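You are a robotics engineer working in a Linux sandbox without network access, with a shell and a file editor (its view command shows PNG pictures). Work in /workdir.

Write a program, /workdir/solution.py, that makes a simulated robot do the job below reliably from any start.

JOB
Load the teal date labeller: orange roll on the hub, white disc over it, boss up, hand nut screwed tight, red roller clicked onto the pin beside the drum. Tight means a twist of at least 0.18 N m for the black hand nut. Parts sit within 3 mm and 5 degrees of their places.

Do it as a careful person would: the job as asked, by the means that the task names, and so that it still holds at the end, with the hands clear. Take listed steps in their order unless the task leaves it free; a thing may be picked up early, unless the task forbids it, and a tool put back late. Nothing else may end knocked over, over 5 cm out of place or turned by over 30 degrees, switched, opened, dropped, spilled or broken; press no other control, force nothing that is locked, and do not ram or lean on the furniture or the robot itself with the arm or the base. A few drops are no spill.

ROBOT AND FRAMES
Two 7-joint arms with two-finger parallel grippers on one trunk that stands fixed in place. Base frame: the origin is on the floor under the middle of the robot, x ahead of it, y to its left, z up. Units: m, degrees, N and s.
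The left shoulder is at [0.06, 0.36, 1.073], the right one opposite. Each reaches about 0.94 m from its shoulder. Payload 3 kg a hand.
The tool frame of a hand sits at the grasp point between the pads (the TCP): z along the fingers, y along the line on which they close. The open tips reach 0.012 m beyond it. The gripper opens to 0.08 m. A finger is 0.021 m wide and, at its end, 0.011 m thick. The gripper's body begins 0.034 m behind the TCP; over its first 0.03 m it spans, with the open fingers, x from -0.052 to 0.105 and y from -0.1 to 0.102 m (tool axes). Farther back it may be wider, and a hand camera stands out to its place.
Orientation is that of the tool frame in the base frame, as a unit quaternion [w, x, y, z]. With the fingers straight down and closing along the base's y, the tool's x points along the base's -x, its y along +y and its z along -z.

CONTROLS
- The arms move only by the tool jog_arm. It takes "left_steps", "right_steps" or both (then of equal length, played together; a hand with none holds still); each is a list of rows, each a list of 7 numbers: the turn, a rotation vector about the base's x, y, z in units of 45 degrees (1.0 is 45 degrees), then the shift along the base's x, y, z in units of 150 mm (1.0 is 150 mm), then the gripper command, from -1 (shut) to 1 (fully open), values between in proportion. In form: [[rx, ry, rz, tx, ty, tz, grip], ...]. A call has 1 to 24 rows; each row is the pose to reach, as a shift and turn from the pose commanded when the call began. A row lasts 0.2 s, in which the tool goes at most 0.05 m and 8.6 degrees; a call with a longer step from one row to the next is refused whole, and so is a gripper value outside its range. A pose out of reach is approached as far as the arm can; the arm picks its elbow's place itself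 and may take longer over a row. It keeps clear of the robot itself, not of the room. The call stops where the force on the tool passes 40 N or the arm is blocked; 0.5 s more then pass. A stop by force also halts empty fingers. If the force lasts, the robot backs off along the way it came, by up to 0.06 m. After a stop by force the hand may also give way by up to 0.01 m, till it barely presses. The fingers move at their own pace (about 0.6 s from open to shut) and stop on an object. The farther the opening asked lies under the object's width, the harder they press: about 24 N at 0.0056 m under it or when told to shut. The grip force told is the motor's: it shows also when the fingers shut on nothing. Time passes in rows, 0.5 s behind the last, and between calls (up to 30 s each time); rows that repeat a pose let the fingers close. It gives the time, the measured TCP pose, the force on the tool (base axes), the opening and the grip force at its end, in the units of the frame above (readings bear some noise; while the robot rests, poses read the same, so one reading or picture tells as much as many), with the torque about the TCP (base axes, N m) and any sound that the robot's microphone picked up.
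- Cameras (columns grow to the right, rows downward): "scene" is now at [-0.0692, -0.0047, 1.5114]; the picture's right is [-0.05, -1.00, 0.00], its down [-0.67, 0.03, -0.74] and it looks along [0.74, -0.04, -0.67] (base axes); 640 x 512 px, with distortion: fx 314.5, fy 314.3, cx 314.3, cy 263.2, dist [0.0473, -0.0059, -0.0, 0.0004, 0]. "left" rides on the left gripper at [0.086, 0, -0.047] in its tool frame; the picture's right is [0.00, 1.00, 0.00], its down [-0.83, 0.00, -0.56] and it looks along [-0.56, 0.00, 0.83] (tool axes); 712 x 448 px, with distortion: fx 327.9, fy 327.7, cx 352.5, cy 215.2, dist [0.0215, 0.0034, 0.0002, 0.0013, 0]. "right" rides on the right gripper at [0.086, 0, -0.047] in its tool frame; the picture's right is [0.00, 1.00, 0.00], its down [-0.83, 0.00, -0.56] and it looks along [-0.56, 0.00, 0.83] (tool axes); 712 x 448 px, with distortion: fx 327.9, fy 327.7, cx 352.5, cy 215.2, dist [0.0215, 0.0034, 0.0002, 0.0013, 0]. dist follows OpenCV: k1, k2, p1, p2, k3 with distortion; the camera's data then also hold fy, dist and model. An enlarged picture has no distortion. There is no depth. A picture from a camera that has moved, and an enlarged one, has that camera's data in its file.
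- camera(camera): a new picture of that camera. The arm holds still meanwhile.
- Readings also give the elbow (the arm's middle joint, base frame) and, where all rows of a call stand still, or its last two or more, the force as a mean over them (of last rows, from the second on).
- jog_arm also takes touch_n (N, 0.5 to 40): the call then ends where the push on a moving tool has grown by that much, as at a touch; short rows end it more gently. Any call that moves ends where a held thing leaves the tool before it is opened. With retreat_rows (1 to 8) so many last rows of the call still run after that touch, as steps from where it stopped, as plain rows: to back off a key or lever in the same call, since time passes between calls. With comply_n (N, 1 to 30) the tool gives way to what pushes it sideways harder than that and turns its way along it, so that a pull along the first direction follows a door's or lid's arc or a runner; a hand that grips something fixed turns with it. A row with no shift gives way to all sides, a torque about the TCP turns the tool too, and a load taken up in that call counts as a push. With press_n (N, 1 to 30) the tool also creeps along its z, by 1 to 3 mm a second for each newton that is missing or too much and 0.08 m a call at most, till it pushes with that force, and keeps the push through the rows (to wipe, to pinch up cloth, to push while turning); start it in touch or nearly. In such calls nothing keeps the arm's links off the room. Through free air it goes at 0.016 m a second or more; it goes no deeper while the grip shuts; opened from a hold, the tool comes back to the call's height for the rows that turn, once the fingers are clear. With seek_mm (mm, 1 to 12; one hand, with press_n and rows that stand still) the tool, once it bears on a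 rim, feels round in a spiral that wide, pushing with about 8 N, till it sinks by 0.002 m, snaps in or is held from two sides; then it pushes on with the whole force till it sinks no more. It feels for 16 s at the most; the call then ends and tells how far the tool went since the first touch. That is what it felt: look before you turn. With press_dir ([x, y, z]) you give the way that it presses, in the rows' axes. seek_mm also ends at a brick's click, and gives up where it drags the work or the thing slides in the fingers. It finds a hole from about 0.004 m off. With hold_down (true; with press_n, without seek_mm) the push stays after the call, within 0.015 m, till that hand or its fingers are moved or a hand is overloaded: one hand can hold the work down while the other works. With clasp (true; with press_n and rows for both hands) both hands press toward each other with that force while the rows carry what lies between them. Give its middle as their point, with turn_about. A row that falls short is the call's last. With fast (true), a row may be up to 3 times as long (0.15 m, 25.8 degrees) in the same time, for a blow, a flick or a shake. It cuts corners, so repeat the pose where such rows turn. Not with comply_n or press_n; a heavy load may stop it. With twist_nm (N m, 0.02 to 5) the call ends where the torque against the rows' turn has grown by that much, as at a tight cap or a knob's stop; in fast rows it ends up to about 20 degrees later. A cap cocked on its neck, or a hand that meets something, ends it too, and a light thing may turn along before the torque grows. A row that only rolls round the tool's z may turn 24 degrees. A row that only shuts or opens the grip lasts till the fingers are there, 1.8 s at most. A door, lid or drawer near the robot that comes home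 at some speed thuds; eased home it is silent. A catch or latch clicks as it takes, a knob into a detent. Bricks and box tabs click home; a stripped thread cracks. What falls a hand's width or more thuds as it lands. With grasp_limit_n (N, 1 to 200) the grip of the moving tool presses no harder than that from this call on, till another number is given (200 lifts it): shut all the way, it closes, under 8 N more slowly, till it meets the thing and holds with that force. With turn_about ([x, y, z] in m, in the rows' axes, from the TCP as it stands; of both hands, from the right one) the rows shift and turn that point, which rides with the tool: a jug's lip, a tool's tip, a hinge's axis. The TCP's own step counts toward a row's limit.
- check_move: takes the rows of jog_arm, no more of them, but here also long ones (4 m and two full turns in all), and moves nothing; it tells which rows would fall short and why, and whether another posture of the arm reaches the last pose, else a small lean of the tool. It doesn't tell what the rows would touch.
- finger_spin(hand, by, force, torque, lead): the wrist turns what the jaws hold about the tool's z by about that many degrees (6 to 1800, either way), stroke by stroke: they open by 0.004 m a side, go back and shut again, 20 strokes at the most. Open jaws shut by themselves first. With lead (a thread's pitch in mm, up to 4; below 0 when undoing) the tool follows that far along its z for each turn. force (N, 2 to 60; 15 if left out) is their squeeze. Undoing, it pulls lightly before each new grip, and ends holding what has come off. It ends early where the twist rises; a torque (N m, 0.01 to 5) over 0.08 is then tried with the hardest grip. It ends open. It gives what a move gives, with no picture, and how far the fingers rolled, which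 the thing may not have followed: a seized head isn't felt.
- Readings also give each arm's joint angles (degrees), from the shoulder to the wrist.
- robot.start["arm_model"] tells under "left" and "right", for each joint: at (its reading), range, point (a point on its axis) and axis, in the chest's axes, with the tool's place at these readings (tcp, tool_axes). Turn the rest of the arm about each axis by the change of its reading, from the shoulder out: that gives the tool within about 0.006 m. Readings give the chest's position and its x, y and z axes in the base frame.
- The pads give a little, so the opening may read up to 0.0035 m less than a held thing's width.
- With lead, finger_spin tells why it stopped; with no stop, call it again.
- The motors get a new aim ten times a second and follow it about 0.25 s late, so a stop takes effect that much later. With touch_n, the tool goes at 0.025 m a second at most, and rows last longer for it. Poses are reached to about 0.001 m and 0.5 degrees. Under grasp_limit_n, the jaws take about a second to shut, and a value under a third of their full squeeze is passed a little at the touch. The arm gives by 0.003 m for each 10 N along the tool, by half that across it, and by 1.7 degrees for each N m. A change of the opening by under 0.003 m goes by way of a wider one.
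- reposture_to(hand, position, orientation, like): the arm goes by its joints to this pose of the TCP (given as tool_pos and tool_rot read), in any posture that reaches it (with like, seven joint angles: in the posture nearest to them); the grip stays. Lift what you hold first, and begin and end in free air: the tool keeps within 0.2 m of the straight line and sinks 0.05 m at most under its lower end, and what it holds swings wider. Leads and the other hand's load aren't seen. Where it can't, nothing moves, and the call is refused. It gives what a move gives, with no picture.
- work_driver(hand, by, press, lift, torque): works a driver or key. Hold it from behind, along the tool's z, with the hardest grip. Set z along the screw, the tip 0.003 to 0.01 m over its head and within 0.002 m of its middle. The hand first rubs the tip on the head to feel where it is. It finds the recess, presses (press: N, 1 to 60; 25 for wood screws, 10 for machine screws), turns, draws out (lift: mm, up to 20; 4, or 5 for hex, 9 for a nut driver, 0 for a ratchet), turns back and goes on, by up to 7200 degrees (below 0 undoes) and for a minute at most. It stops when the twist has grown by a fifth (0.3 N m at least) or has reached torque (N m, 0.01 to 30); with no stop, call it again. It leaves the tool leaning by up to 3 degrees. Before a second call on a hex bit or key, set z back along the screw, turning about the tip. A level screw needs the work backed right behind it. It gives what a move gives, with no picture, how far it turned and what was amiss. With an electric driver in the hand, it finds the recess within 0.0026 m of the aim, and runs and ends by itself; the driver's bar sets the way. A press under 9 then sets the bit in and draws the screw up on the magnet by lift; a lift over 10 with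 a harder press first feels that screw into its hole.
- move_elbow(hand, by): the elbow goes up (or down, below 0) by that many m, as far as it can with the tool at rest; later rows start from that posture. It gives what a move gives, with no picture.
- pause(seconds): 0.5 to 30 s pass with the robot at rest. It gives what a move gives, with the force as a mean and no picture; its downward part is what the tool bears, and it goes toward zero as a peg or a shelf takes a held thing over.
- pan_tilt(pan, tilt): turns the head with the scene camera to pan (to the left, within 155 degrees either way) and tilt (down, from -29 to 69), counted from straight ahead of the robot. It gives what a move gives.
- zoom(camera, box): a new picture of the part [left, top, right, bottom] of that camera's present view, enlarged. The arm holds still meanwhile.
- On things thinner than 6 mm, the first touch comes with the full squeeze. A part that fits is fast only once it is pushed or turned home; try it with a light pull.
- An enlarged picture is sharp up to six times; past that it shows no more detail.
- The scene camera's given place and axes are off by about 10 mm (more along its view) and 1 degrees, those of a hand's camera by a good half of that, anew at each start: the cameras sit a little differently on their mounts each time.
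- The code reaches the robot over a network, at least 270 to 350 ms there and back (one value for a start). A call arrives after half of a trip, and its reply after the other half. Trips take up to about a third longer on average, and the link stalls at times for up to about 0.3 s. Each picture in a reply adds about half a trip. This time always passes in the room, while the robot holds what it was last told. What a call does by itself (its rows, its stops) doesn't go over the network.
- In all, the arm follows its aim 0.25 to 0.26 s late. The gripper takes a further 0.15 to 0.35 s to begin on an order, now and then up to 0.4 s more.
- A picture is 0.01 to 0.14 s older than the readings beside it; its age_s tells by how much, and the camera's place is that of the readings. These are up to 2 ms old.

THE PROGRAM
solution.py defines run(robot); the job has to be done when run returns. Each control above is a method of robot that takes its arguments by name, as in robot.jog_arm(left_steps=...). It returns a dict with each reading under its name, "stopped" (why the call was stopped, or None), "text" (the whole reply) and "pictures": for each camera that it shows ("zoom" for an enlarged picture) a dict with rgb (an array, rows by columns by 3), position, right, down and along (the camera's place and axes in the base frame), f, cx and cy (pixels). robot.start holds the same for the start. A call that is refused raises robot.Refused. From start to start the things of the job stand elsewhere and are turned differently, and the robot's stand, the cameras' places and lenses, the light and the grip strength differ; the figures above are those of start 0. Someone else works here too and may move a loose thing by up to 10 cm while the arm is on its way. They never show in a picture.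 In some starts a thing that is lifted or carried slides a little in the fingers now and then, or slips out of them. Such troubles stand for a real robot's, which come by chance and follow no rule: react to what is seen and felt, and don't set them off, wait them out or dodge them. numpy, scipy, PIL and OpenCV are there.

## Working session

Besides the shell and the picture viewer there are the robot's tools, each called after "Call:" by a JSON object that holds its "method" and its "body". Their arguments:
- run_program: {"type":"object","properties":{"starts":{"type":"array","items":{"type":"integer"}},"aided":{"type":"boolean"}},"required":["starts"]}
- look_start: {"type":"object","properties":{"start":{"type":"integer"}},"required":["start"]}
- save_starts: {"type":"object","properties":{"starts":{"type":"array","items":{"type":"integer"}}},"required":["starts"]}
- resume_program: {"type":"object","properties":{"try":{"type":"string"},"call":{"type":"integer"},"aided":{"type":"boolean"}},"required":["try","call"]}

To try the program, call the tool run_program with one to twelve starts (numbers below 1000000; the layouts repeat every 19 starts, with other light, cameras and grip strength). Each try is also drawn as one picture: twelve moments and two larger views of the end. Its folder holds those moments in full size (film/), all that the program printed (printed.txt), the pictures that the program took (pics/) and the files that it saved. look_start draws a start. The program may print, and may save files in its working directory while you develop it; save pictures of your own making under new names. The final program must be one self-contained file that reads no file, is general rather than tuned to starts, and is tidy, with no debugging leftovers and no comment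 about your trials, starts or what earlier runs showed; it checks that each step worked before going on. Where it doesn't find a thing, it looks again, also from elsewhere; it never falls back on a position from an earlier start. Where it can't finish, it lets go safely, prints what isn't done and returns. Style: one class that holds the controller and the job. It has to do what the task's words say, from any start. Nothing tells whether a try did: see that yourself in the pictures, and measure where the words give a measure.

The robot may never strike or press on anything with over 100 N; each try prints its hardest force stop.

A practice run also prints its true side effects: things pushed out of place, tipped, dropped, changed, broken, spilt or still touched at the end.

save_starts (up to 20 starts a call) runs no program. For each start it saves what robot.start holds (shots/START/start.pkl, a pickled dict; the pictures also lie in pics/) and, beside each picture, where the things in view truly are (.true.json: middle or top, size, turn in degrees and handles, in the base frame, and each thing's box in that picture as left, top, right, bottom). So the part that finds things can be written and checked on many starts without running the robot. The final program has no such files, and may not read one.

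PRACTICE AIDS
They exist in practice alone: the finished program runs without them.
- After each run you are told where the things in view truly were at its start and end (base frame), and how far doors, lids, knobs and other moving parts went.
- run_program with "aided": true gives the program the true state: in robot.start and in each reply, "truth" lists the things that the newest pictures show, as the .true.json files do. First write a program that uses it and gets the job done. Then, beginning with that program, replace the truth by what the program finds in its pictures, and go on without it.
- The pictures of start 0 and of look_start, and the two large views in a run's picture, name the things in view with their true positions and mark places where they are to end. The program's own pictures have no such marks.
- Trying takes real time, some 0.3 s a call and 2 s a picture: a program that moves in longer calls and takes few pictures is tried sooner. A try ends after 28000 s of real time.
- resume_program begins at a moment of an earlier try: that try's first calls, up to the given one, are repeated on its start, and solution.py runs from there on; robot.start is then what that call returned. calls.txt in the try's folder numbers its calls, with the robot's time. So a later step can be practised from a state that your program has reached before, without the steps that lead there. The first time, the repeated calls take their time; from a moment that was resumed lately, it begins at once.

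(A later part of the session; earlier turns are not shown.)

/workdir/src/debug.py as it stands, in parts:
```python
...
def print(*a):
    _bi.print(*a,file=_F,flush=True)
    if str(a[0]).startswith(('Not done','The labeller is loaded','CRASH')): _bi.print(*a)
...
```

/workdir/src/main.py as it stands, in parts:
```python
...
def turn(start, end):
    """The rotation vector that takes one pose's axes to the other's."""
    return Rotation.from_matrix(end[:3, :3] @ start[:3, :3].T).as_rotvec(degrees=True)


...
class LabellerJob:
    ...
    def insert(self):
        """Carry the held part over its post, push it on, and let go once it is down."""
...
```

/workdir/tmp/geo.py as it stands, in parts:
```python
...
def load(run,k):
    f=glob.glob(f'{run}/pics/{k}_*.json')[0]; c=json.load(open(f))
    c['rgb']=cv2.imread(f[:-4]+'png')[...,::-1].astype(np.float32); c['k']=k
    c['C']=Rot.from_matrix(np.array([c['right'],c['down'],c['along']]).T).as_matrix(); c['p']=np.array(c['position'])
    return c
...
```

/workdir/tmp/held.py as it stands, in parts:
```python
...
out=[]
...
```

```bash
cd /workdir && sed -n 850,1259p src/main.py
```

```text
        x, y = np.mean([view.labeller[:2, 3] for view in views], axis=0)
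        before = views[0].camera
        pose, share = self.fit(views, 'labeller', frame(x, y, self.table, rz=heading(views[-1].labeller)),
                               (0.02, 0.02, table_play, 0, 0, 5, 0.01, 0.01, 0.015, 1.5, 1.5, 1.5),
                               (0.018, 0.012, 0.008, 0.004, 0.002, 0.0012))
        if share < 0.7:
            raise RuntimeError('the views of the labeller do not agree')
        self.poses['labeller'], self.table = pose, pose[2, 3]
        self.corrections[views[0].hand] = self.corrections[views[0].hand] @ inv(before) @ views[0].camera

    def map_crate(self, scene, labeller_seen, views):
        """Place the crate, which the hands must keep clear of, from the head's view and then from a hand's."""
        pose = self.footprint(scene, BLUE, 0.17)
        if pose is not None:
            pose = frame(*self.poses['labeller'][:3, 3] - labeller_seen[:3, 3]) @ pose
            pose[2, 3] = self.table
            fits = [self.fit(views, 'crate walls', pose @ frame(rz=quarter), (0.02, 0.02, 0, 0, 0, 4),
                             (0.05, 0.03, 0.015, 0.008, 0.004)) for quarter in (0, 90)]
            self.poses['crate'] = max(fits, key=lambda fit: fit[1])[0]

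    def search(self, name, only_hand=None):
        """Look over the table, from one place after another, until that thing is found."""
        middle = self.poses['labeller'][:3, 3]
        last_seen = self.poses[name][:3, 3] if name in self.poses else self.upset.get(name, middle)
        places = [((last_seen + middle) / 2, 0), (last_seen, 50), (last_seen, -50), (middle + [0, 0.18, 0], -30),
                  (middle + [0, 0.18, 0], 30), (middle + [-0.12, 0, 0], 0), (middle + [0, -0.15, 0], -30),
                  (middle + [0, -0.15, 0], 30), (middle + [0.1, 0, 0], -70), (middle + [0.1, 0, 0], 70)]
        views = []
        for point, twist in places:
            views = views[-2:] + [self.look_from_above(only_hand or self.nearest_hand(point), point, twist)]
            if name in self.take_stock(views[-1]):
                return
            pose = self.find_upset(views, name) if name in PARTS and len(views) == 3 else None
            if pose is not None:
                self.poses[name], self.upset[name] = pose, pose[:3, 3]
                return
        raise RuntimeError(f'the {name} is not to be seen')

    def take_stock(self, view):
        """Update the places of the labeller and of the parts that stand on the table; gives the names of those seen."""
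        seen = []
        if self.follow_labeller(view) or self.follow_labeller(view, self.sight_labeller(view, (0.01, 0.01, 0, 0, 0, 5))):
            seen.append('labeller')
        for name in PARTS:
            if name not in [*self.fitted, *self.upset, self.load and self.load.name]:
                pose = self.find_part(view, name)
                if pose is not None:
                    self.poses[name] = pose
                    seen.append(name)
        self.map_table(view)
        return seen

    def map_table(self, view):
        """Add to the map the smooth, light surface that reaches in between the things of the job."""
        top = cv2.GaussianBlur(self.top_view(view, 0), (0, 0), 1.2)
        smooth = (cv2.morphologyEx(top, cv2.MORPH_GRADIENT, np.ones((3, 3))).max(2) < 0.05) & (top.min(2) > 0.4)
        regions = cv2.connectedComponents(cv2.erode(smooth.astype(np.uint8), None), connectivity=4)[1]
        corners = np.vstack([apply(self.poses['labeller'], MODELS['labeller'][0].points),
                             *(pose[:3, 3] for name, pose in self.poses.items() if name in PARTS)])
        sure = cv2.fillConvexPoly(self.bare.copy(), cv2.convexHull(
            ((corners[:, :2] - GROUND[0, 0, :2]) / CELL).astype(np.int32)), 1)
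        overlaps = np.bincount(regions[(sure > 0) & (regions > 0)], minlength=1)
        if overlaps.max() > 300:
            self.bare[regions == overlaps.argmax()] = 1

    def follow_labeller(self, view, guess=None):
        """Measure the labeller anew near its known pose, or near a guess; tell whether it is there.

        Its size in the picture also corrects the view's distance from it.
        """
        known, camera = self.poses['labeller'], view.camera
        pose, share = self.fit([view], 'labeller', known if guess is None else guess,
                               (0.002, 0.002, 0, 0, 0, 1.5, 0, 0, 0.0015), (0.005, 0.0025, 0.0012))
        if share < SURE:
            view.camera = camera
            return False
        for name in self.fitted + ['labeller']:
            self.poses[name] = pose @ inv(known) @ self.poses[name]
        return True

    def find_part(self, view, name):
        """The pose of a part that stands on the table anywhere in the view and is mostly in sight, or None."""
        best, best_share = None, SURE + (0.1 if name == 'disc' else 0.22)
        for x, y, _ in self.spots([view], name, [PARTS[name].spot[2]])[:16]:
            pose, share = self.place_part(view, name, frame(x, y, self.table), 0.008 if name == 'disc' else 0.024)
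            if share > best_share and self.hidden(view, name, apply(pose, POINTS[name])).mean() < 0.4:
                best, best_share = pose, share
        return best

    def find_upset(self, views, name):
        """The pose of a part that may lie any way up, on the table or on the labeller, or None."""
        best, best_merit = None, SURE
        for pose, tilt_play in self.ways_to_lie(views, name):
            clear = [view for view in views if self.hidden(view, name, apply(pose, POINTS[name])).mean() < 0.45]
            if len(clear) < 2:
                continue
            play = (0.004, 0.004, 0.001 + tilt_play / 5000, 15 if slant(pose) % 179 > 1 else 1, tilt_play, 15)
            pose = self.fit(clear, name, pose, play, (0.004, 0.002, 0.001), frame(rz=pointing(pose)))[0]
            share = np.mean([self.fit([view], name, pose, (0.002, 0.002), (0.002, 0.001))[1] for view in clear])
            points = apply(pose, POINTS[name])
            room = min(points[:, 2].min() - self.table, self.distance(points, [name]))
            merit = share - tilt_play / 150
            if merit > best_merit and (abs(room) < 0.004 or self.seated(name, pose)):
                best, best_merit = pose, merit
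        if best is not None and name == 'roll' and slant(best) > 90:  # its two faces are alike
            return best @ frame(z=PARTS[name].height, rx=180)
        return best

    def ways_to_lie(self, views, name):
        """Rough poses that a fallen part may have, each with how far its tilt is open."""
        resting = [[(0, 0)], [(0, 180)], [(yaw, 90) for yaw in range(0, 360, 15)]]
        propped = [frame(rz=yaw) @ frame(ry=tilt) @ frame(z=-PARTS[name].spot[2]) for tilt in range(18, 170, 18)
                   for yaw in np.arange(0, 360, 22 / np.sin(np.radians(tilt)))]
        fine, coarse = np.arange(-0.016, 0.0161, 0.002), np.arange(-0.009, 0.01, 0.003)
        ways = [(self.seat(name, loose=True), 5)]
        for spot in self.spots(views, name, np.arange(0.01, 0.085, 0.008))[:8]:
            clear = [view for view in views if not self.hidden(view, name, spot[None])[0]]
            if len(clear) < 2:
                continue
            on_labeller = self.distance(spot[None], self.poses.keys() - {'labeller'}) < 0.04
            for floor, turns in itertools.product((0, PLATE) if on_labeller else (0,), resting):
                poses = [self.laid(name, [*spot[:2], self.table + floor], *angles) for angles in turns]
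                ways += [(pose, 1) for pose in self.best_scans(clear, name, poses, grid(fine, fine, [0]), 0.002, 3)]
            if on_labeller:
                poses = [frame(*spot) @ tilt for tilt in propped]
                ways += [(pose, 15) for pose in self.best_scans(clear, name, poses, grid(*[coarse] * 3), 0.003, 5)]
        return [(pose @ frame(rz=spin), play) for pose, play in ways for spin in ((0, 22) if name == 'nut' else (0,))]

    def best_scans(self, views, name, poses, shifts, step, count):
        """So many of these poses that edges follow best, each moved by its best shift."""
        scans = [self.scan(views, name, [pose], shifts, step) for pose in poses]
        return [pose for _, pose in sorted(scans, key=lambda scan: -scan[0])[:count]]

    def track(self, view, name, near, spread, height_play=0.0007):
        """The pose of a part that should be about there, or None."""
        pose, share = self.place_part(view, name, near, spread, height_play)
        return pose if share > SURE else None

    def place_part(self, view, name, near, spread, height_play=0.0007):
        """The pose within spread of this one that best fits the view, with the share of its outline that is seen."""
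        step = max(0.001, spread / 12)
        steps = np.arange(-spread, spread + step / 2, step)
        spins = (0, 11, 22, 34) if name == 'nut' else (0,)
        score, pose = self.scan([view], name, [near @ frame(rz=spin) for spin in spins], grid(steps, steps, [0]), step)
        if score < 0.4:
            return pose, 0
        return self.fit([view], name, pose, (0.003, 0.003, height_play, 0, 0, 10 * (name == 'nut')),
                        (0.003, 0.002, 0.001))

    def look_past_load(self):
        """Measure the held part and the labeller in one picture; tell whether the labeller is in its place."""
        view = self.look(self.load.hand)
        self.measure_load(view)
        if not self.follow_labeller(view):
            return False
        self.measure_load(view)
        return True

    def measure_load(self, view):
        """Measure how the held part lies in the fingers, which it may have slid in."""
        name, tool = self.load.name, view.tool
        play = (0.002, 0.0005, 0.002, 1, 3, 10 * (name == 'nut'))
        pose, share = self.fit([view], name, tool @ self.load.grip, play, (0.002, 0.001), tool)
        if share < 0.8:
            tilts = [tool @ frame(ry=tilt) @ self.load.grip @ frame(rz=spin) for tilt in range(-30, 31, 5)
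                     for spin in ((0, 15, 30) if name == 'nut' else (0,))]
            shifts = grid(np.arange(-0.012, 0.0121, 0.001), [0], np.arange(-0.008, 0.0161, 0.001)) @ tool[:3, :3].T
            slid = self.fit([view], name, self.scan([view], name, tilts, shifts, 0.001)[1], play, (0.002, 0.001), tool)
            if slid[1] > max(share + 0.05, SURE + 0.05):
                pose, share = slid
        if share < 0.5:
            raise RuntimeError(f'the {name} cannot be made out between the fingers')
        self.load.grip = inv(tool) @ pose

    def top_view(self, view, height):
        """The view laid out on the map's cells, as if all that it shows were at that height over the table."""
        return self.sample(view.rgb, self.project(view, apply(inv(view.camera), GROUND + [0, 0, self.table + height])))

    def spots(self, views, name, heights):
        """Points round the labeller, at these heights, that stand out in the views the way this part does; best first."""
        contrast, radius, _ = PARTS[name].spot
        stand_out = np.zeros((len(heights), *GROUND.shape[:2]), np.float32)
        for view, (level, height) in itertools.product(views, enumerate(heights)):
            top = cv2.GaussianBlur(self.top_view(view, height) @ np.float32(contrast), (0, 0), radius / CELL / 2)
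            around = [np.roll(top, (round(x), round(y)), (0, 1)) for x, y, _ in lathe([(2000 * radius, 0)], sides=12) / CELL]
            stand_out[level] += np.sqrt(np.maximum(top - np.sort(around, axis=0)[-4], 0)) / len(views)
        best = stand_out.max(0) * (abs(GROUND - self.poses['labeller'][:3, 3])[..., :2].max(2) < 0.42)
        peaks = (best == cv2.dilate(best, np.ones((9, 9)))) & (best > 0.22)
        points = np.c_[GROUND[peaks][:, :2], self.table + np.array(heights)[stand_out.argmax(0)[peaks]]]
        return points[np.argsort(-best[peaks])]

    def patch(self, view, colour):
        """The outline pixels of the largest nearby patch in the labeller's teal or the crate's blue, if any."""
        r, g, b = cv2.GaussianBlur(view.rgb, (0, 0), 1.0).transpose(2, 0, 1)
        if colour is TEAL:
            mask, farthest = (g - r > 0.22 * g + 0.02) & (b > 0.7 * g) & (b < 1.15 * g), 1.0
        else:
            mask, farthest = (b - g > 0.2 * b + 0.02) & (g > 0.9 * r), 1.5
        mask = cv2.morphologyEx(mask.astype(np.uint8), cv2.MORPH_CLOSE, np.ones((5, 5), np.uint8))
        shapes = cv2.findContours(mask, cv2.RETR_EXTERNAL, cv2.CHAIN_APPROX_SIMPLE)[0]
        for shape in sorted(shapes, key=cv2.contourArea, reverse=True):
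            if (cv2.contourArea(shape) > (0.04 * view.f) ** 2
                    and norm(self.on_plane(view, shape.mean(0), self.table)[0, :2]) < farthest):
                return cv2.convexHull(shape)[:, 0].astype(float)
        return None

    def footprint(self, view, colour, height):
        """The pose of the upright box of that colour and height, its long side along x, if it is in view."""
        pixels = self.patch(view, colour)
        if pixels is None:
            return None
        low, high = (self.on_plane(view, pixels, self.table + z)[:, :2].astype(np.float32) for z in (0, height))
        area, both = cv2.intersectConvexConvex(1000 * low, 1000 * high)
        if area < 2500:
            return None
        (x, y), (length, width), angle = cv2.minAreaRect(both)
        return frame(x / 1000, y / 1000, self.table, rz=angle + 90 * (length < width))

    def sight_labeller(self, view, play):
        """The labeller's pose from its colour and outline in one view, or None."""
        rough = self.footprint(view, TEAL, PLATE)
        if rough is None:
            return None
        sight = (rough[:3, 3] - view.camera[:3, 3]) / norm(rough[:3, 3] - view.camera[:3, 3])
        fits = [self.fit([view], 'labeller', frame(*depth * sight) @ rough @ frame(rz=half), play,
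                         (0.012, 0.008, 0.004, 0.002, 0.001))
                for half in (0, 180) for depth in {-play[2], 0, play[2]}]
        pose, share = max(fits, key=lambda fit: fit[1])
        return pose if share > SURE else None

    # ------------------------------------------------------------------ outlines in pictures

    @classmethod
    def as_view(cls, shot, camera, hand=None, gap=0.08, tool=None):
        """A picture, balanced so that the table is white, with the pose of its camera."""
        rgb = shot['rgb'].astype(np.float32)
        pixels = rgb[::4, ::4].reshape(-1, 3)
        grey = pixels[np.ptp(pixels, axis=1) <= 0.3 * pixels.max(1)]
        level = grey.mean(1)
        white = np.median(grey[level >= np.median(level)], axis=0) if len(grey) else 128
        return Record(rgb=rgb / np.maximum(white, 20), f=shot['f'], centre=np.array([shot['cx'], shot['cy']]),
                      camera=camera, hand=hand, fingers=cls.fingers(gap), tool=tool, slopes={})

    @staticmethod
    def project(view, points):
        """Pixels of points given in the camera's frame."""
        return view.f * points[..., :2] / np.maximum(points[..., 2:], 1e-3) + view.centre

    @staticmethod
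    def on_plane(view, pixels, height):
        """Where the rays through these pixels meet a level plane."""
        rays = np.c_[(pixels - view.centre) / view.f, np.ones(len(pixels))] @ view.camera[:3, :3].T
        return view.camera[:3, 3] + rays * (height - view.camera[2, 3]) / np.minimum(rays[:, 2:], -1e-3)

    @staticmethod
    def sample(image, pixels):
        return cv2.remap(image, pixels.astype(np.float32), None, cv2.INTER_LINEAR)

    def steps(self, view, pixels, normals, contrast, blur=0.0):
        """By how much the weighted colour drops along the normals at these pixels, and changes across them."""
        blur = 1.2 * 1.5 ** round(np.log(max(blur / 1.2, 1)) / np.log(1.5))  # few levels, for each is kept
        if blur not in view.slopes:
            smooth = cv2.GaussianBlur(view.rgb, (0, 0), blur) * (2.5 * blur / 8)
            view.slopes[blur] = [cv2.Sobel(smooth, -1, 1, 0), cv2.Sobel(smooth, -1, 0, 1)]
        right, down = (self.sample(image, pixels) for image in view.slopes[blur])
        x, y = normals[..., :1], normals[..., 1:]
        drop, sideways = (np.where(contrast.any(-1), (slope * contrast).sum(-1), np.sqrt((slope ** 2).mean(-1)))
                          for slope in (-right * x - down * y, right * y - down * x))
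        return drop, abs(sideways)

    @staticmethod
    def screened(points, eye, planes, beyond=False):
        """Which points a convex piece hides from the eye; with beyond, also those seen against it."""
        room = -(points @ planes[:, :3].T + planes[:, 3] + 0.0002)
        rate = (eye - points) @ planes[:, :3].T
        limit = room / np.where(abs(rate) < 1e-12, 1e-12, rate)
        return np.where(rate < 0, limit, -1 if beyond else 0).max(1) < np.where(rate >= 0, limit, 1).min(1)

    @staticmethod
    def fingers(gap):
        """The two fingers as convex pieces in the tool's frame."""
        tip = grid([-0.012, 0.012], [gap / 2 - 0.002, gap / 2 + 0.013], [0.013])
        root = grid([-0.014, 0.014], [gap / 2 - 0.002, gap / 2 + 0.034], [-0.05])
        return [solid(np.vstack([tip, root]) * [1, side, 1]) for side in (1, -1)]

    def hidden(self, view, name, points):
        """Which of a thing's points lie outside the picture, or behind the fingers or another thing."""
        pixels = self.project(view, apply(inv(view.camera), points))
        hidden = ((pixels < 5) | (pixels > np.array(view.rgb.shape[1::-1]) - 6)).any(1)
        screens = [(pose, MODELS[other]) for other, pose in self.poses.items() if other != name]
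        if view.hand:
            screens.append((view.tool, view.fingers))
        if self.load and self.load.hand == view.hand and self.load.name != name:
            screens.append((view.tool @ self.load.grip, MODELS[self.load.name]))
        for pose, pieces in screens:
            local, eye = apply(inv(pose), points), apply(inv(pose), view.camera[:3, 3])
            for piece in pieces:
                if piece.planes is not None:
                    hidden |= self.screened(local, eye, piece.planes)
        return hidden

    def outline(self, view, name, pose):
        """The visible edge points of a thing (in its own frame), their outward normals and contrasts."""
        to_camera = inv(view.camera) @ pose
        eye = inv(to_camera)[:3, 3]
        edges = []
        for piece in MODELS[name]:
            if piece.contrast is None or piece.facing * (eye[2] - piece.points[0, 2]) < 0:
                continue
            seen = apply(to_camera, piece.points)
            flat = self.project(view, Rotation.align_vectors([0, 0, 1], seen.mean(0))[0].apply(seen))
            loop = cv2.convexHull(flat.astype(np.float32), returnPoints=False)[:, 0]
            loop = np.r_[loop, loop[0]]
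            along = np.r_[0, np.cumsum(norm(np.diff(flat[loop], axis=0), axis=1))]
            count = int(np.clip(along[-1] / 3, 8 if piece.facing else 24, 800))
            marks = np.linspace(0, along[-1], count, endpoint=False)
            points, ahead, behind = (
                np.stack([np.interp(marks + shift, along, values, period=along[-1]) for values in piece.points[loop].T], 1)
                for shift in (0, 1, -1))
            tangent = self.project(view, apply(to_camera, ahead)) - self.project(view, apply(to_camera, behind))
            normals = tangent[:, ::-1] * [1, -1] / np.maximum(norm(tangent, axis=1, keepdims=True), 1e-9)
            keep = np.ones(count, bool)
            if piece.contrast is TEAL:  # seen edge-on, the plate's sides mirror the table
                sight = np.cross(points - eye, ahead - behind)
                keep = (points[:, 2] > 0.015) | (abs(sight[:, 2]) > 0.3 * norm(sight, axis=1))
            plain = name in ('nut', 'roller') and not piece.facing  # of one colour: no edge shows against the rest
            for other in MODELS[name]:
                if other is not piece and other.planes is not None:
                    keep &= ~self.screened(points, eye, other.planes, beyond=plain)
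            edges.append(np.c_[points, normals, np.tile(piece.contrast, (count, 1))][keep])
        edges = np.vstack(edges)
        edges = edges[~self.hidden(view, name, apply(pose, edges[:, :3]))]
        return edges[:, :3], edges[:, 3:5], edges[:, 5:]

    @staticmethod
    def scale(view, pose):
        """Pixels per metre at a thing's distance."""
        return view.f / max((inv(view.camera) @ pose)[2, 3], 0.08)

    def scan(self, views, name, poses, shifts, step):
        """The best of these poses, each moved by each of the shifts, with how well edges follow it."""
        best, faint = (-1.0, poses[0]), 0.015 if name == 'disc' else 0.06
        for pose in poses:
            scores = np.zeros(len(shifts))
            for view in views:
                points, normals, contrast = (part[::2] for part in self.outline(view, name, pose))
                if len(points) >= 8:
                    pixels = self.project(view, apply(inv(view.camera), apply(pose, points) + shifts[:, None]))
                    drop, sideways = self.steps(view, pixels, normals, contrast, 0.6 * step * self.scale(view, poses[0]))
                    scores += (np.maximum(drop - sideways, 0) / np.sqrt(drop ** 2 + sideways ** 2 + faint ** 2)).mean(1)
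            if scores.max() / len(views) > best[0]:
                best = (scores.max() / len(views), frame(*shifts[scores.argmax()]) @ pose)
        return best

    def match(self, view, name, pose, reach):
        """Edges of the picture within reach of the outline: its points, their normals, the edges' pixels."""
        points, normals, contrast = self.outline(view, name, pose)
        if not len(points):
            return points, normals, normals, 0
        pixels = self.project(view, apply(inv(view.camera) @ pose, points))
        span = np.ceil(max(reach * self.scale(view, pose), 1.5)) + 0.5
        offsets = np.arange(-span, span + 0.1, 0.5)
        across = pixels[:, None] + offsets[:, None] * normals[:, None]
        drop, sideways = self.steps(view, across, normals[:, None], contrast[:, None])
        before, middle, after = drop[:, :-2], drop[:, 1:-1], drop[:, 2:]
        peaks = np.where((middle >= before) & (middle > after) & (middle > 1.5 * sideways[:, 1:-1]), middle, 0)
        chosen = np.arange(len(points)), (peaks * (1 - 0.5 * (offsets[1:-1] / span) ** 2)).argmax(1)
        bend = np.minimum(before - 2 * middle + after, -1e-9)
        offset = offsets[1:-1][chosen[1]] + 0.25 * ((before - after) / bend)[chosen]
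        found = peaks[chosen] > (0.012 if name == 'disc' else 0.03)
        return points[found], normals[found], (pixels + offset[:, None] * normals)[found], len(points)

    def fit(self, views, name, pose, play, reaches, axes=np.eye(4)):
        """Refine a pose until its outline lies on the pictures' edges; also gives the share that does.

        play: how far it may shift along and turn about the given axes; six more values free
        the mount of the views' camera as well.
        """
        play = np.r_[play, np.zeros(12 - len(play))]
        free = np.flatnonzero(play)
        pivot = frame(*pose[:3, 3]) @ frame(0, 0, 0, *turn(np.eye(4), axes))
        cameras = [view.camera for view in views]
        change = np.zeros(12)

        def placed(change):
            return pivot @ frame(*change[:6]) @ inv(pivot) @ pose

        def misses(change):
            thing, mount = placed(change), frame(*change[6:])
            return np.concatenate([
                ((self.project(view, apply(inv(camera @ mount) @ thing, points)) - pixels) * normals).sum(1)
                for view, camera, (points, normals, pixels, _) in zip(views, cameras, matches)])

        for reach in reaches:
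            matches = [self.match(view, name, placed(change), reach) for view in views]
            soft = max(0.6, reach * self.scale(views[0], pose) / 5)
            for _ in range(4):
                miss = misses(change)
                rates = np.stack([misses(change + 1e-3 * play * (np.arange(12) == k)) - miss for k in free], 1) / 1e-3
                weighted = rates.T / (soft ** 2 + miss ** 2) / 10
                change[free] -= play[free] * np.linalg.solve(weighted @ rates + np.eye(len(free)),
                                                             weighted @ miss + change[free] / play[free])
            for view, camera in zip(views, cameras):
                view.camera = camera @ frame(*change[6:])
        close = abs(misses(change)) < max(1.2, 0.0006 * self.scale(views[0], pose))
        return placed(change), close.sum() / max(sum(match[3] for match in matches), 24 * len(views))


def run(robot):
    LabellerJob(robot).run()
```

```bash
cd /workdir && cat tmp/sh.py tmp/vt.py tmp/lg.sh tmp/sum.sh tmp/pl.py; ls runs | tail -12; python3 tmp/sh.py 024_start0 2 1 73 104 110 109
```

```text
import sys; sys.path.insert(0,'tmp')
from vt import *
run,cols,sc=sys.argv[1],int(sys.argv[2]),float(sys.argv[3]); log=rlog(run); ims=[]
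for a in sys.argv[4:]:
    raw=a.endswith('r'); i=int(a.rstrip('r')); e=log[i]; j,v=replay(e)
    items=list(j.poses.items())+([(j.load.name,v.tool@j.load.grip)] if j.load and v.hand==j.load.hand else [])
    ims.append(show(j,v,[] if raw else items,f"{i} {e['who']}"))
mont(ims,cols,sc)
import sys,pickle,time; sys.path.insert(0,'src'); sys.path.insert(0,'tmp')
import importlib, main
from main import *
np.set_printoptions(precision=4, suppress=True, linewidth=200)
a=np.radians(34.22); NOM=np.eye(4); NOM[:3,:3]=np.array([[0,1,0],[-np.cos(a),0,-np.sin(a)],[-np.sin(a),0,np.cos(a)]]).T; NOM[:3,3]=[0.086,0,-0.047]
def job():
    j=LabellerJob.__new__(LabellerJob); j.poses={}; j.table=0.85; j.load=None; j.fitted=[]; j.upset={}; j.tried=[]; j.bare=np.zeros(GROUND.shape[:2],np.uint8); return j
def shotcam(s):
    T=np.eye(4); T[:3,:3]=Rotation.from_matrix(np.array([s['right'],s['down'],s['along']]).T).as_matrix(); T[:3,3]=s['position']; return T
def mk(e,mount=NOM,gap=0.08):
    tag,h,pose,s=e
    if h=='scene': return LabellerJob.as_view(s,shotcam(s))
    T=np.eye(4); T[:3,:3]=pose[1].as_matrix(); T[:3,3]=pose[0]
    return LabellerJob.as_view(s,T@mount,h,gap,T)
def show(j,v,items,text=''):
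    im=(np.clip(v.rgb[...,::-1]*0.65,0,1)**0.8*255).astype(np.uint8).copy()
    for name,pose in items:
        if pose is None: continue
        if name=='crate': name='crate walls'
        P,n,c=j.outline(v,name,pose)
        for u in j.project(v,apply(inv(v.camera)@pose,P)): cv2.circle(im,tuple(np.round(u).astype(int)),0,(0,255,255),-1)
    cv2.putText(im,text,(3,18),0,0.6,(0,255,0),2); return cv2.resize(im,(712,449))
def mont(ims,cols,sc=1,out='tmp/m.png'):
    ims=list(ims)
    while len(ims)%cols: ims.append(ims[0]*0)
    cv2.imwrite(out,cv2.resize(np.vstack([np.hstack(ims[i:i+cols]) for i in range(0,len(ims),cols)]),None,fx=sc,fy=sc,interpolation=cv2.INTER_AREA))
def desc(T): return None if T is None else f'{(T[:3,3]*1000).round(1)} {turn(np.eye(4),T).round(1)}'
def replay(e):
    j=job(); j.poses={k:p.copy() for k,p in e['poses'].items()}; j.table=e['table']; j.fitted=list(e['fitted']); j.load=e['load'] and Record(**e['load']); j.mounts=e['mounts']
    v=LabellerJob.as_view(e['shot'],e['camera'].copy(),None if e['cam']=='scene' else e['cam'],e['gap'],e['tool'])
    return j,v
def rlog(run):
    import glob
    return pickle.load(open(glob.glob(f'runs/{run}*/log.pkl')[0],'rb'))
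#!/bin/sh
# usage: lg.sh run from to
f=$(ls runs/$1*/debug.txt 2>/dev/null || ls runs/$1*/printed.txt)
sed -n "$2,$3p" $f | sed -e 's/ T\[[^]]*\]//' -e 's/stopped in row \([0-9]*\) (\w* hand):/STOP \1/' -e "s/'press_dir': \[0, 0, -1\]//" | cut -c1-${4:-190}
#!/bin/sh
for d in runs/$1_start*; do echo "== ${d#runs/}: $(grep -c 'snap' $d/debug.txt) snaps, $(grep -c seek_mm $d/debug.txt) seeks; $(tail -1 $d/debug.txt) tw $(grep TWISTS $d/debug.txt | tail -1 | cut -c9-90)"; grep -v -e '^ ' -e '^Done' -e '^real' -e 'is loaded' $d/debug.txt | sed 's/Trying to [^:]*: //' | cut -c1-130 | uniq -c; grep "LOAD" $d/debug.txt | awk -F'[][]' '{split($2,a," "); if (a[1]^2+a[2]^2+a[3]^2>9) print}' | cut -c1-100;  done
import sys; sys.path.insert(0,'tmp')
from vt import *
import json,glob
CR={0:[1.025,-0.095],1:[0.975,-0.195],2:[1.025,-0.045],3:[1.075,-0.045],4:[1.025,-0.095],5:[1.125,-0.145],6:[1.025,-0.145],7:[0.975,0.005],8:[1.075,-0.045],9:[1.075,0.005],10:[0.925,-0.145],11:[1.125,-0.045],12:[1.075,0.005],13:[1.025,-0.095],14:[1.025,-0.095],15:[0.975,-0.195],16:[1.075,-0.045],17:[1.076,-0.045],18:[1.125,-0.095]}
N={'labeller':'date labeller','roll':'orange label roll','disc':'white guide disc','nut':'black hand nut','roller':'red ink roller'}
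def layout(i):
    ts={}
    for f in glob.glob(f'shots/{i}/pics/*.true.json'):
        d=json.load(open(f)); d=d if isinstance(d,list) else d['things']
        for t in d: ts[t['name']]=t
    j=job(); cx,cy=CR[i]
    for k,n in N.items(): j.poses[k]=frame(*ts[n]['centre'][:2],0.85,rz=ts[n]['yaw'] if k=='labeller' else 0)
    j.poses['crate']=frame(cx,cy,0.85)
    X,Y=GROUND[...,0],GROUND[...,1]
    j.tab=(X>cx-0.52)&(Y>cy-0.15)&(Y<cy+0.55)&~((X>cx-0.24)&(Y>cy+0.31))&~((X>cx-0.22)&(Y<cy+0.31))
    j.tools={h:PARKED[h].copy() for h in PARKED}
    return j
def setbare(j):
    loc=apply(inv(j.poses['labeller']),GROUND)
    j.bare=(j.tab&~((abs(loc[...,0])<0.107)&(abs(loc[...,1])<0.067))).astype(np.uint8)
def shove(j,rng,gapmin):
    name=rng.choice(['labeller']*4+list(PARTS))
    for _ in range(200):
        a=rng.uniform(0,2*np.pi); d=rng.uniform(0.05,0.1); old=j.poses[name]
        p=frame(d*np.cos(a),d*np.sin(a))@old@frame(rz=rng.uniform(-7,7))
        lo,hi=MODELS[name][0].points.min(0),MODELS[name][0].points.max(0)
        pts=apply(p,skin((*lo[:2],0.003),(*hi[:2],0.0031)) if name=='labeller' else MODELS[name][0].points*[1,1,0]+[0,0,0.003])
        ij=((pts[:,:2]-GROUND[0,0,:2])/CELL).astype(int); cx=j.poses['crate'][0,3]
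        if (j.tab[ij[:,1],ij[:,0]]|((pts[:,0]>cx-0.23)&(abs(pts[:,1]-j.poses['crate'][1,3]-0.08)<0.23))).all() and j.distance(pts,[name])>gapmin:
            j.poses[name]=p; return name,(round(d*np.cos(a),3),round(d*np.sin(a),3))
def sim(j):
    out=[]
    for name in PARTS:
        try:
            for k in range(4):
                p=j.plan(name); grip=j.squared(inv(p.tool)@j.poses[name]); L=j.upright_lean(grip)
                if abs(L)>1 or not p.direct or abs(grip[0,3])>0.002: out.append(f'{name}:{p.hand[0]} L{L:.0f} x{grip[0,3]*1000:.0f} c{p.cost:.1f}'+('' if p.direct else ' RELAY'))
                if p.direct: break
                j.poses.pop(name); j.load=Record(name=name,hand=p.hand,grip=grip); j.tools[p.hand]=p.tool
                t=j.bare_spot(); j.load=None; q=t@grip; j.poses[name]=frame(*q[:2,3],0.85)
            else: raise RuntimeError('cycle '+name)
        except RuntimeError as e: out.append('FAIL '+str(e)); j.load=None
        j.poses[name]=j.seat(name); j.fitted.append(name)
        if name=='nut':
            try:
                h,g,a,b=j.sweep(0.044)
                if a-b<70 or j.upright_lean(g)>1: out.append(f'sweep {a-b:.0f} L{j.upright_lean(g):.0f}')
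            except RuntimeError as e: out.append('FAIL '+str(e))
    return out
if __name__=='__main__':
    a,b=int(sys.argv[1]),int(sys.argv[2])
    for n in range(a,b):
        j=layout(n%19); mv=shove(j,np.random.default_rng(n),0.004) if n>=19 else None; setbare(j); t=time.time(); o=sim(j)
        if o: print(n,n%19,mv and (str(mv[0]),*map(float,mv[1])),o,'%.1fs'%(time.time()-t),flush=True)
021_start5
021_start6
022_start49
023_start0
024_start0
024_start1
024_start2
024_start3
024_start4
024_start7
024_start8
024_start9
```

View /workdir/tmp/m.png

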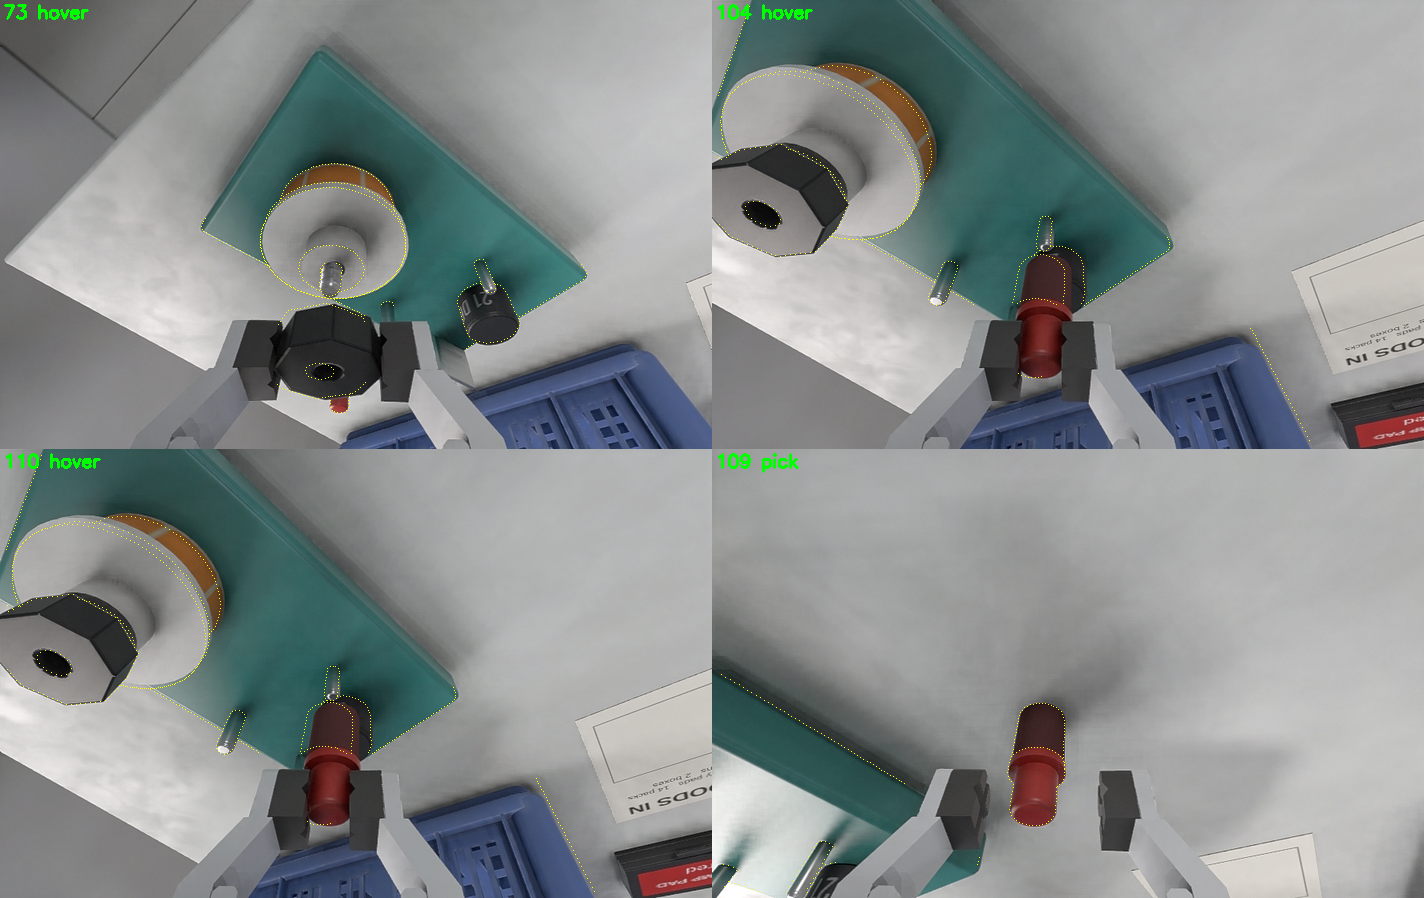

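```bash
cd /workdir && n=$(grep -n "LOOK 70 " runs/024_start0/debug.txt | cut -d: -f1); tmp/lg.sh 024_start0 $n $((n+32)) 200
```

```text
  LOOK 70 c247 right look_from_above
  fit labeller [follow_labeller] [634.7 -35.4 850.4] yaw 14.6 slant 0.0 share 0.95 moved [ 0.8 -0.3  0. ] truth [0.634, -0.038, 0.887] yaw 14.0 tilt 0 [0.85, 0.924]
  find roller [ 722.2 -149.2  850.3] yaw -0.0 slant 0.0 truth [0.721, -0.152, 0.87] yaw -10.0 tilt 0 [0.85, 0.89]
  find nut [ 565.5 -185.9  850.3] yaw -4.3 slant 0.0 truth [0.565, -0.187, 0.858] yaw -53.0 tilt 0 [0.85, 0.867]
  find nut [ 564.7 -185.9  850.4] yaw 36.8 slant 0.0 truth [0.565, -0.187, 0.858] yaw -53.0 tilt 0 [0.85, 0.867]
  find nut [ 565.8 -185.5  850.3] yaw 36.2 slant 0.0 truth [0.565, -0.187, 0.858] yaw -53.0 tilt 0 [0.85, 0.867]
  UPSET nut [ 564.9 -186.   850.3] yaw 36.6 slant 2.6 mid [ 565.3 -185.8  858.8] truth [0.565, -0.187, 0.858] yaw -53.0 tilt 0 [0.85, 0.867] 7.3s
  PLAN nut left lean 0 yaw -47 direct cost 0.0 0.0s
   c248 t609.0 r n8  at [ 397.6 -370.1 1200.9] yaw -0 err [-2.4 -0.1  0.9] 0.4 F[0.4, -0.1, 0.1] gap 0.08 0.0  
   c249 t610.7 l n2  at [ 400.7  401.8 1202.2] yaw -0 err [-0.2 -0.2  0.1] 0.1 F[-0.3, 0.1, 0.5] gap 0.0516 0.0  
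   c250 t614.8 l n16  at [ 566.1 -187.1 1071.3] yaw -47 err [ 0.5 -1.4  0.9] 0.1 F[0.6, 0.4, 0.2] gap 0.0516 0.0  
   c251 t616.6 l n4  at [ 567.  -184.2  912.5] yaw -47 err [ 1.4  1.5 -3.3] 0.1 F[0.4, -0.9, -0.4] gap 0.0516 0.0  
  LOOK 71 c252 left pick
  fit nut [place_part] [ 566.3 -185.7  850.3] yaw 36.5 slant 2.6 share 0.96 moved [ 0.4  0.2 -0. ] truth [0.565, -0.187, 0.858] yaw -53.0 tilt 0 [0.85, 0.867]
   c253 t618.8 l n3  at [ 567.4 -186.6  884.3] yaw -47 err [ 0.4 -1.1  0.6] 0.3 F[0.0, -0.8, 1.4] gap 0.0516 0.1  
   c254 t620.4 l n1 {'touch_n': 4} at [ 567.2 -185.6  865.6] yaw -47 err [ 0.2 -0.1 -0.1] 0.3 F[-0.5, 0.7, -0.6] gap 0.0516 0.0  
  LOOK 72 c255 left pick
  fit nut [place_part] [ 566.  -185.4  850.7] yaw 36.5 slant 2.6 share 0.97 moved [-0.4  0.4  0.4] truth [0.565, -0.187, 0.858] yaw -53.0 tilt 0 [0.85, 0.867]
   c256 t622.9 l n2  at [ 567.  -185.6  865.6] yaw -47 err [ 0.6 -0.2  0.1] 0.1 F[1.0, 0.2, 0.7] gap 0.0309 24.3  
   c257 t625.1 l n3 {'touch_n': 10} at [ 566.5 -186.2  896.3] yaw -47 err [-0.1 -1.1 -0.2] 0.5 F[0.4, -0.2, -0.7] gap 0.0309 24.3  
   c258 t626.4 l n2  at [ 573.2 -147.7  896.5] yaw -47 err [0.  1.4 0.2] 0.2 F[0.3, 0.2, 0.4] gap 0.0309 23.6  
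   c259 t627.9 l n3  at [ 573.2 -148.5  953.2] yaw -47 err [ 0.  -0.8 -0.1] 0.1 F[0.1, 0.2, -0.5] gap 0.0309 24.1  
   c260 t630.0 l n6  at [590.8 -47.9 953.7] yaw -38 err [-0.8 -0.8  0.4] 0.2 F[-1.4, 0.5, 0.4] gap 0.0309 23.5  
  LOOK 73 c261 left hover
  fit nut [measure_load] [591.1 -46.9 938.8] yaw 47.1 slant 0.9 share 0.45 moved [ 0.9 -0.1 -0.2] truth [0.591, -0.048, 0.947] yaw -43.0 tilt 1 [0.938, 0.955]
  fit nut [measure_load] [597.3 -51.7 934.6] yaw 46.0 slant 6.6 share 0.56 moved [0.5 0.2 0.5] truth [0.591, -0.048, 0.947] yaw -43.0 tilt 1 [0.938, 0.955]
Trying to put the nut on the stud: the nut cannot be made out between the fingers.
  SPOT [ 632.3 -143.5  865.3] yaw 58.6 slant 179.2 lean 1 needed 1 0.2s
   c262 t634.5 l n13  at [ 633.1 -142.9  953.2] yaw 58 err [ 0.8  0.6 -0.7] 0.6 F[0.4, 0.2, -0.3] gap 0.0309 24.3  
   c263 t635.9 l n3  at [ 631.5 -143.9  896. ] yaw 59 err [-0.8 -0.4  0.7] 0.3 F[1.1, -0.8, 0.2] gap 0.0309 23.7  
   c264 t638.6 l n11 {'touch_n': 3} at [ 632.5 -142.9  865.6] yaw 59 err [ 0.2  0.6 20.3] 0.4 F[0.7, -0.5, 0.5] gap 0.0309 24.5 STOP 9 the force on the tool changed by as much 
   c265 t640.1 l n2  at [ 632.5 -142.9  865.6] yaw 59 err [0. 0. 0.] 0.0 F[0.9, -0.4, -0.4] gap 0.0428 0.1  
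   c266 t641.7 l n4  at [ 632.4 -142.8  915.7] yaw 59 err [-0.1  0.1  0.1] 0.0 F[0.3, -0.3, 0.0] gap 0.0428 0.1  
```

```bash
cd /workdir && cat tmp/h3.py tmp/held.py; ls -la tmp/*.pkl; grep -n "fit labeller \[calibrate\]\|table" runs/024_start0/debug.txt | head; cat > tmp/gy.py <<'E'
import sys; sys.path.insert(0,'tmp')
from vt import *
import glob
for d in sorted(glob.glob('runs/02[1-4]*/log.pkl')):
    log=pickle.load(open(d,'rb')); out={}
    for e in log:
        L=e['load']
        if L and e['who']=='insert': out.setdefault(L['hand'],[]).append(round(L['grip'][1,3]*1000,1))
    m=log[-1]['mounts']
    print(d[5:-8],out,{h:(np.round(m[h][:3,3]*1000,1).tolist(),turn(np.eye(4),m[h]).round(2).tolist()) for h in m})
E
python3 tmp/gy.py | sed 's/np.float64//g'
```

```text
import sys,glob,pickle; sys.path.insert(0,'tmp')
from vt import *
N={'roll':'orange label roll','disc':'white guide disc','nut':'black hand nut','roller':'red ink roller'}
n=sys.argv[1]; E=pickle.load(open(f'tmp/held_{n}.pkl','rb'))
last=None; rows=[]
for e in E:
    if len(sys.argv)>2 and not any(e['tag'].startswith(a) for a in sys.argv[2:]): continue
    k,i=e['tag'].split(':'); i=int(i); j,v=replay(e)
    if last and last[0]==k and last[1]==i-1: j.load.grip=last[2]
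    g0=j.load.grip.copy(); shares=[]
    of=j.fit
    def f(*a,**kw):
        r=of(*a,**kw); shares.append(round(float(r[1]),2)); return r
    j.fit=f
    try: j.measure_load(v); ok=''
    except RuntimeError: ok='FAIL'
    last=(k,i,j.load.grip.copy()); P=v.tool@j.load.grip; t=e['truth'].get(N[n])
    pts=apply(P,POINTS[n]); mid=(pts.min(0)+pts.max(0))/2
    if not t: continue
    d=(mid-np.array(t['centre']))*1000; dl=v.tool[:3,:3].T@d
    rows.append((*dl,slant(P)-t['tilt'],shares[0]))
    if ok or abs(dl).max()>3 or abs(rows[-1][3])>3 or len(shares)>1: print(e['tag'],e['who'],ok,shares,'err(tool)',dl.round(1),'slant %.1f'%slant(P),t['tilt'])
r=np.array(rows); print(len(r),'mean',r.mean(0).round(2),'sd',r.std(0).round(2),'share pct',np.percentile(r[:,4],[2,10,50]))
import sys,glob,pickle; sys.path.insert(0,'tmp')
from vt import *
out=[]
for f in sorted(glob.glob('runs/0[12]*/log.pkl')):
    try: log=pickle.load(open(f,'rb'))
    except Exception as e: continue
    if not isinstance(log,list) or not log or not isinstance(log[0],dict) or 'fitted' not in log[0]: continue
    for i,e in enumerate(log):
        if e.get('load') and e['load']['hand']==e['cam'] and e['who'] in('hover','insert'):
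            e=dict(e); e['tag']=f"{f.split('/')[1]}:{i}"; e.pop('bare',None); out.append(e)
print(len(out), {n:sum(e['load']['name']==n for e in out) for n in PARTS})
for n in PARTS: pickle.dump([e for e in out if e['load']['name']==n],open(f'tmp/held_{n}.pkl','wb'))
-rw-r--r-- 1 agent agent       440 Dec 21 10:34 tmp/c2_0_left.pkl
-rw-r--r-- 1 agent agent       440 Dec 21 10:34 tmp/c2_0_right.pkl
-rw-r--r-- 1 agent agent       440 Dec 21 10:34 tmp/c2_11_left.pkl
-rw-r--r-- 1 agent agent       440 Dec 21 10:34 tmp/c2_11_right.pkl
-rw-r--r-- 1 agent agent       440 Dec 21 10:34 tmp/c2_14_left.pkl
-rw-r--r-- 1 agent agent       440 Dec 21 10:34 tmp/c2_14_right.pkl
-rw-r--r-- 1 agent agent       440 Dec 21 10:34 tmp/c2_3_left.pkl
-rw-r--r-- 1 agent agent       440 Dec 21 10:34 tmp/c2_3_right.pkl
-rw-r--r-- 1 agent agent       260 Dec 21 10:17 tmp/cal_0_left_given.pkl
-rw-r--r-- 1 agent agent       260 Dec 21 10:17 tmp/cal_0_left_tcp.pkl
-rw-r--r-- 1 agent agent       260 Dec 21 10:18 tmp/cal_0_right_given.pkl
-rw-r--r-- 1 agent agent       260 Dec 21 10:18 tmp/cal_0_right_tcp.pkl
-rw-r--r-- 1 agent agent       260 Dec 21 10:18 tmp/cal_11_left_given.pkl
-rw-r--r-- 1 agent agent       260 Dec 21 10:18 tmp/cal_11_left_tcp.pkl
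-rw-r--r-- 1 agent agent       260 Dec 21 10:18 tmp/cal_11_right_given.pkl
-rw-r--r-- 1 agent agent       260 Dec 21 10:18 tmp/cal_11_right_tcp.pkl
-rw-r--r-- 1 agent agent       260 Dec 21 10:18 tmp/cal_14_left_given.pkl
-rw-r--r-- 1 agent agent       260 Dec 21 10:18 tmp/cal_14_left_tcp.pkl
-rw-r--r-- 1 agent agent       260 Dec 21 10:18 tmp/cal_14_right_given.pkl
-rw-r--r-- 1 agent agent       260 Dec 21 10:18 tmp/cal_14_right_tcp.pkl
-rw-r--r-- 1 agent agent       260 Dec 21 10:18 tmp/cal_3_left_given.pkl
-rw-r--r-- 1 agent agent       260 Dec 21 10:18 tmp/cal_3_left_tcp.pkl
-rw-r--r-- 1 agent agent       260 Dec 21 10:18 tmp/cal_3_right_given.pkl
-rw-r--r-- 1 agent agent       260 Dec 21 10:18 tmp/cal_3_right_tcp.pkl
-rw-r--r-- 1 agent agent  94408391 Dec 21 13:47 tmp/close_disc.pkl
-rw-r--r-- 1 agent agent 195419601 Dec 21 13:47 tmp/close_nut.pkl
-rw-r--r-- 1 agent agent 140571071 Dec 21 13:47 tmp/close_roll.pkl
-rw-r--r-- 1 agent agent  78000530 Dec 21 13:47 tmp/close_roller.pkl
-rw-r--r-- 1 agent agent 125178734 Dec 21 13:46 tmp/held_disc.pkl
-rw-r--r-- 1 agent agent 149251404 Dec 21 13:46 tmp/held_nut.pkl
-rw-r--r-- 1 agent agent 229126908 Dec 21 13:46 tmp/held_roll.pkl
-rw-r--r-- 1 agent agent 105915808 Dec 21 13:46 tmp/held_roller.pkl
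-rw-r--r-- 1 agent agent       943 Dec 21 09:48 tmp/lab.pkl
-rw-r--r-- 1 agent agent 117384187 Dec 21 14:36 tmp/upsets.pkl
14:  fit labeller [calibrate] [634.5 -36.  849.3] yaw 14.7 slant 0.0 share 0.93 moved [-6.5 -1.3 -0.7] truth [0.634, -0.038, 0.887] yaw 14.0 tilt 0 [0.85, 0.924]
15:  table 0.8493
26:  LOOK 6 c22 right feel_table_height
28:  felt table 0.8504
29:  fit labeller [calibrate] [634.6 -36.2 850.4] yaw 14.6 slant 0.0 share 0.93 moved [-6.4 -1.4  0. ] truth [0.634, -0.038, 0.887] yaw 14.0 tilt 0 [0.85, 0.924]
30:  table 0.8504
44:  fit labeller [calibrate] [634.9 -35.8 850.4] yaw 14.3 slant 0.0 share 0.90 moved [-0.1  5.7  0. ] truth [0.634, -0.038, 0.887] yaw 14.0 tilt 0 [0.85, 0.924]
45:  table 0.8504
46:Done: survey the table.
021_start13 {'right': [(-0.3), (-0.3), (-0.6)], 'left': [(-1.6)]} {'left': ([0.6, 1.3, -20.3], [-0.26, 1.01, 0.19]), 'right': ([-3.3, 5.2, 4.5], [-0.05, 0.5, 0.32])}
021_start15 {'left': [(0.3)], 'right': [(0.3), (0.4), (0.7)]} {'left': ([-0.7, 1.8, 0.3], [-0.34, 0.11, 0.03]), 'right': ([-0.0, 2.0, -8.8], [-0.34, 0.35, -0.63])}
021_start19 {'left': [(0.3), (0.4)], 'right': [(-0.7), (-1.1)]} {'left': ([0.4, 2.4, -7.2], [0.13, -0.38, -0.05]), 'right': ([-2.8, 0.1, -7.5], [-0.52, 0.72, -0.03])}
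021_start20 {'left': [(1.7), (1.7)], 'right': [(0.7), (0.7)]} {'left': ([-4.2, -0.5, 7.0], [0.32, 0.65, -0.73]), 'right': ([-1.1, -3.5, -9.4], [0.33, -0.19, 0.18])}
021_start22 {'left': [(0.3), (1.6), (1.7)], 'right': [(0.4)]} {'left': ([3.2, -0.8, 13.7], [-0.36, 0.23, -0.46]), 'right': ([-1.0, -3.7, -0.9], [0.09, 0.73, 0.35])}
021_start28 {'left': [(1.0), (0.9)], 'right': [(0.7), (0.9)]} {'left': ([-1.8, 2.1, -3.2], [0.24, -0.5, 0.77]), 'right': ([-4.6, -1.2, -8.4], [-0.3, -0.01, -0.12])}
021_start29 {'left': [(-0.5), (-0.7)], 'right': [(0.3), (0.4)]} {'left': ([-4.1, 1.6, -5.1], [-0.02, -0.1, 0.03]), 'right': ([-4.5, -0.1, 3.6], [0.03, 0.3, 0.08])}
021_start36 {'left': [(0.8), (0.6)], 'right': [(-0.3), (-0.1)]} {'left': ([0.4, 5.3, 2.4], [-0.08, -0.11, -0.48]), 'right': ([0.9, -1.2, -9.2], [-0.24, -0.05, -0.46])}
021_start37 {'left': [(-0.7), (-0.8)], 'right': [(-0.5), (-0.4)]} {'left': ([3.3, 2.2, 3.3], [0.06, -0.24, 0.08]), 'right': ([3.6, 0.8, 4.1], [-0.49, -0.28, 0.27])}
021_start49 {'left': [(1.1), (1.0), (0.6), (0.9), (0.9), (0.9)], 'right': [(1.3)]} {'left': ([-1.2, -6.5, 6.2], [-0.27, 0.39, 0.61]), 'right': ([2.8, 2.2, 2.4], [0.02, 0.19, -0.2])}
021_start5 {'right': [(-0.3), (-0.4), (-0.3), (-0.6)]} {'left': ([3.5, 1.8, 2.2], [0.36, 0.38, 0.11]), 'right': ([3.5, 9.1, -10.6], [-0.12, 0.16, -0.16])}
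021_start6 {'left': [(-1.2)], 'right': [(-0.3), (-0.4), (-0.4)]} {'left': ([-0.6, 3.3, 6.9], [-0.07, 0.4, -0.3]), 'right': ([-1.7, -0.5, 2.4], [0.16, 0.48, -0.11])}
024_start0 {'left': [(2.5), (2.5)], 'right': [(0.7), (1.0)]} {'left': ([8.9, -0.8, -10.7], [-0.43, -0.41, -0.45]), 'right': ([-2.2, 2.2, -7.0], [0.92, 0.78, 0.29])}
024_start2 {'left': [(0.5), (0.4), (0.4)]} {'left': ([-1.5, -0.9, -2.5], [-0.31, 0.2, -0.3]), 'right': ([0.6, 2.3, 3.7], [0.07, -0.31, -0.5])}
024_start4 {'left': [(-1.4), (-1.5), (-1.5), (-1.4)]} {'left': ([1.3, 4.4, -2.9], [0.22, 0.25, 0.34]), 'right': ([0.3, -4.9, -6.9], [-0.02, -0.82, -0.3])}
024_start7 {'left': [(-1.0), (-1.2)], 'right': [(-0.8)]} {'left': ([-2.7, -3.4, 15.8], [0.11, -0.3, 0.04]), 'right': ([-1.3, 0.1, -0.5], [0.17, 0.19, -0.28])}
024_start8 {'left': [(1.1), (0.9), (1.2)], 'right': [(-0.1)]} {'left': ([3.5, 0.5, -3.2], [0.69, 0.72, -0.77]), 'right': ([3.2, 5.6, -5.9], [0.25, -0.66, 0.18])}
024_start9 {'left': [(-0.3), (-0.4)], 'right': [(0.7), (0.7)]} {'left': ([-0.1, 7.9, -6.2], [-0.34, 0.3, -0.61]), 'right': ([0.7, 1.1, 0.7], [-0.91, 0.01, 0.54])}
```

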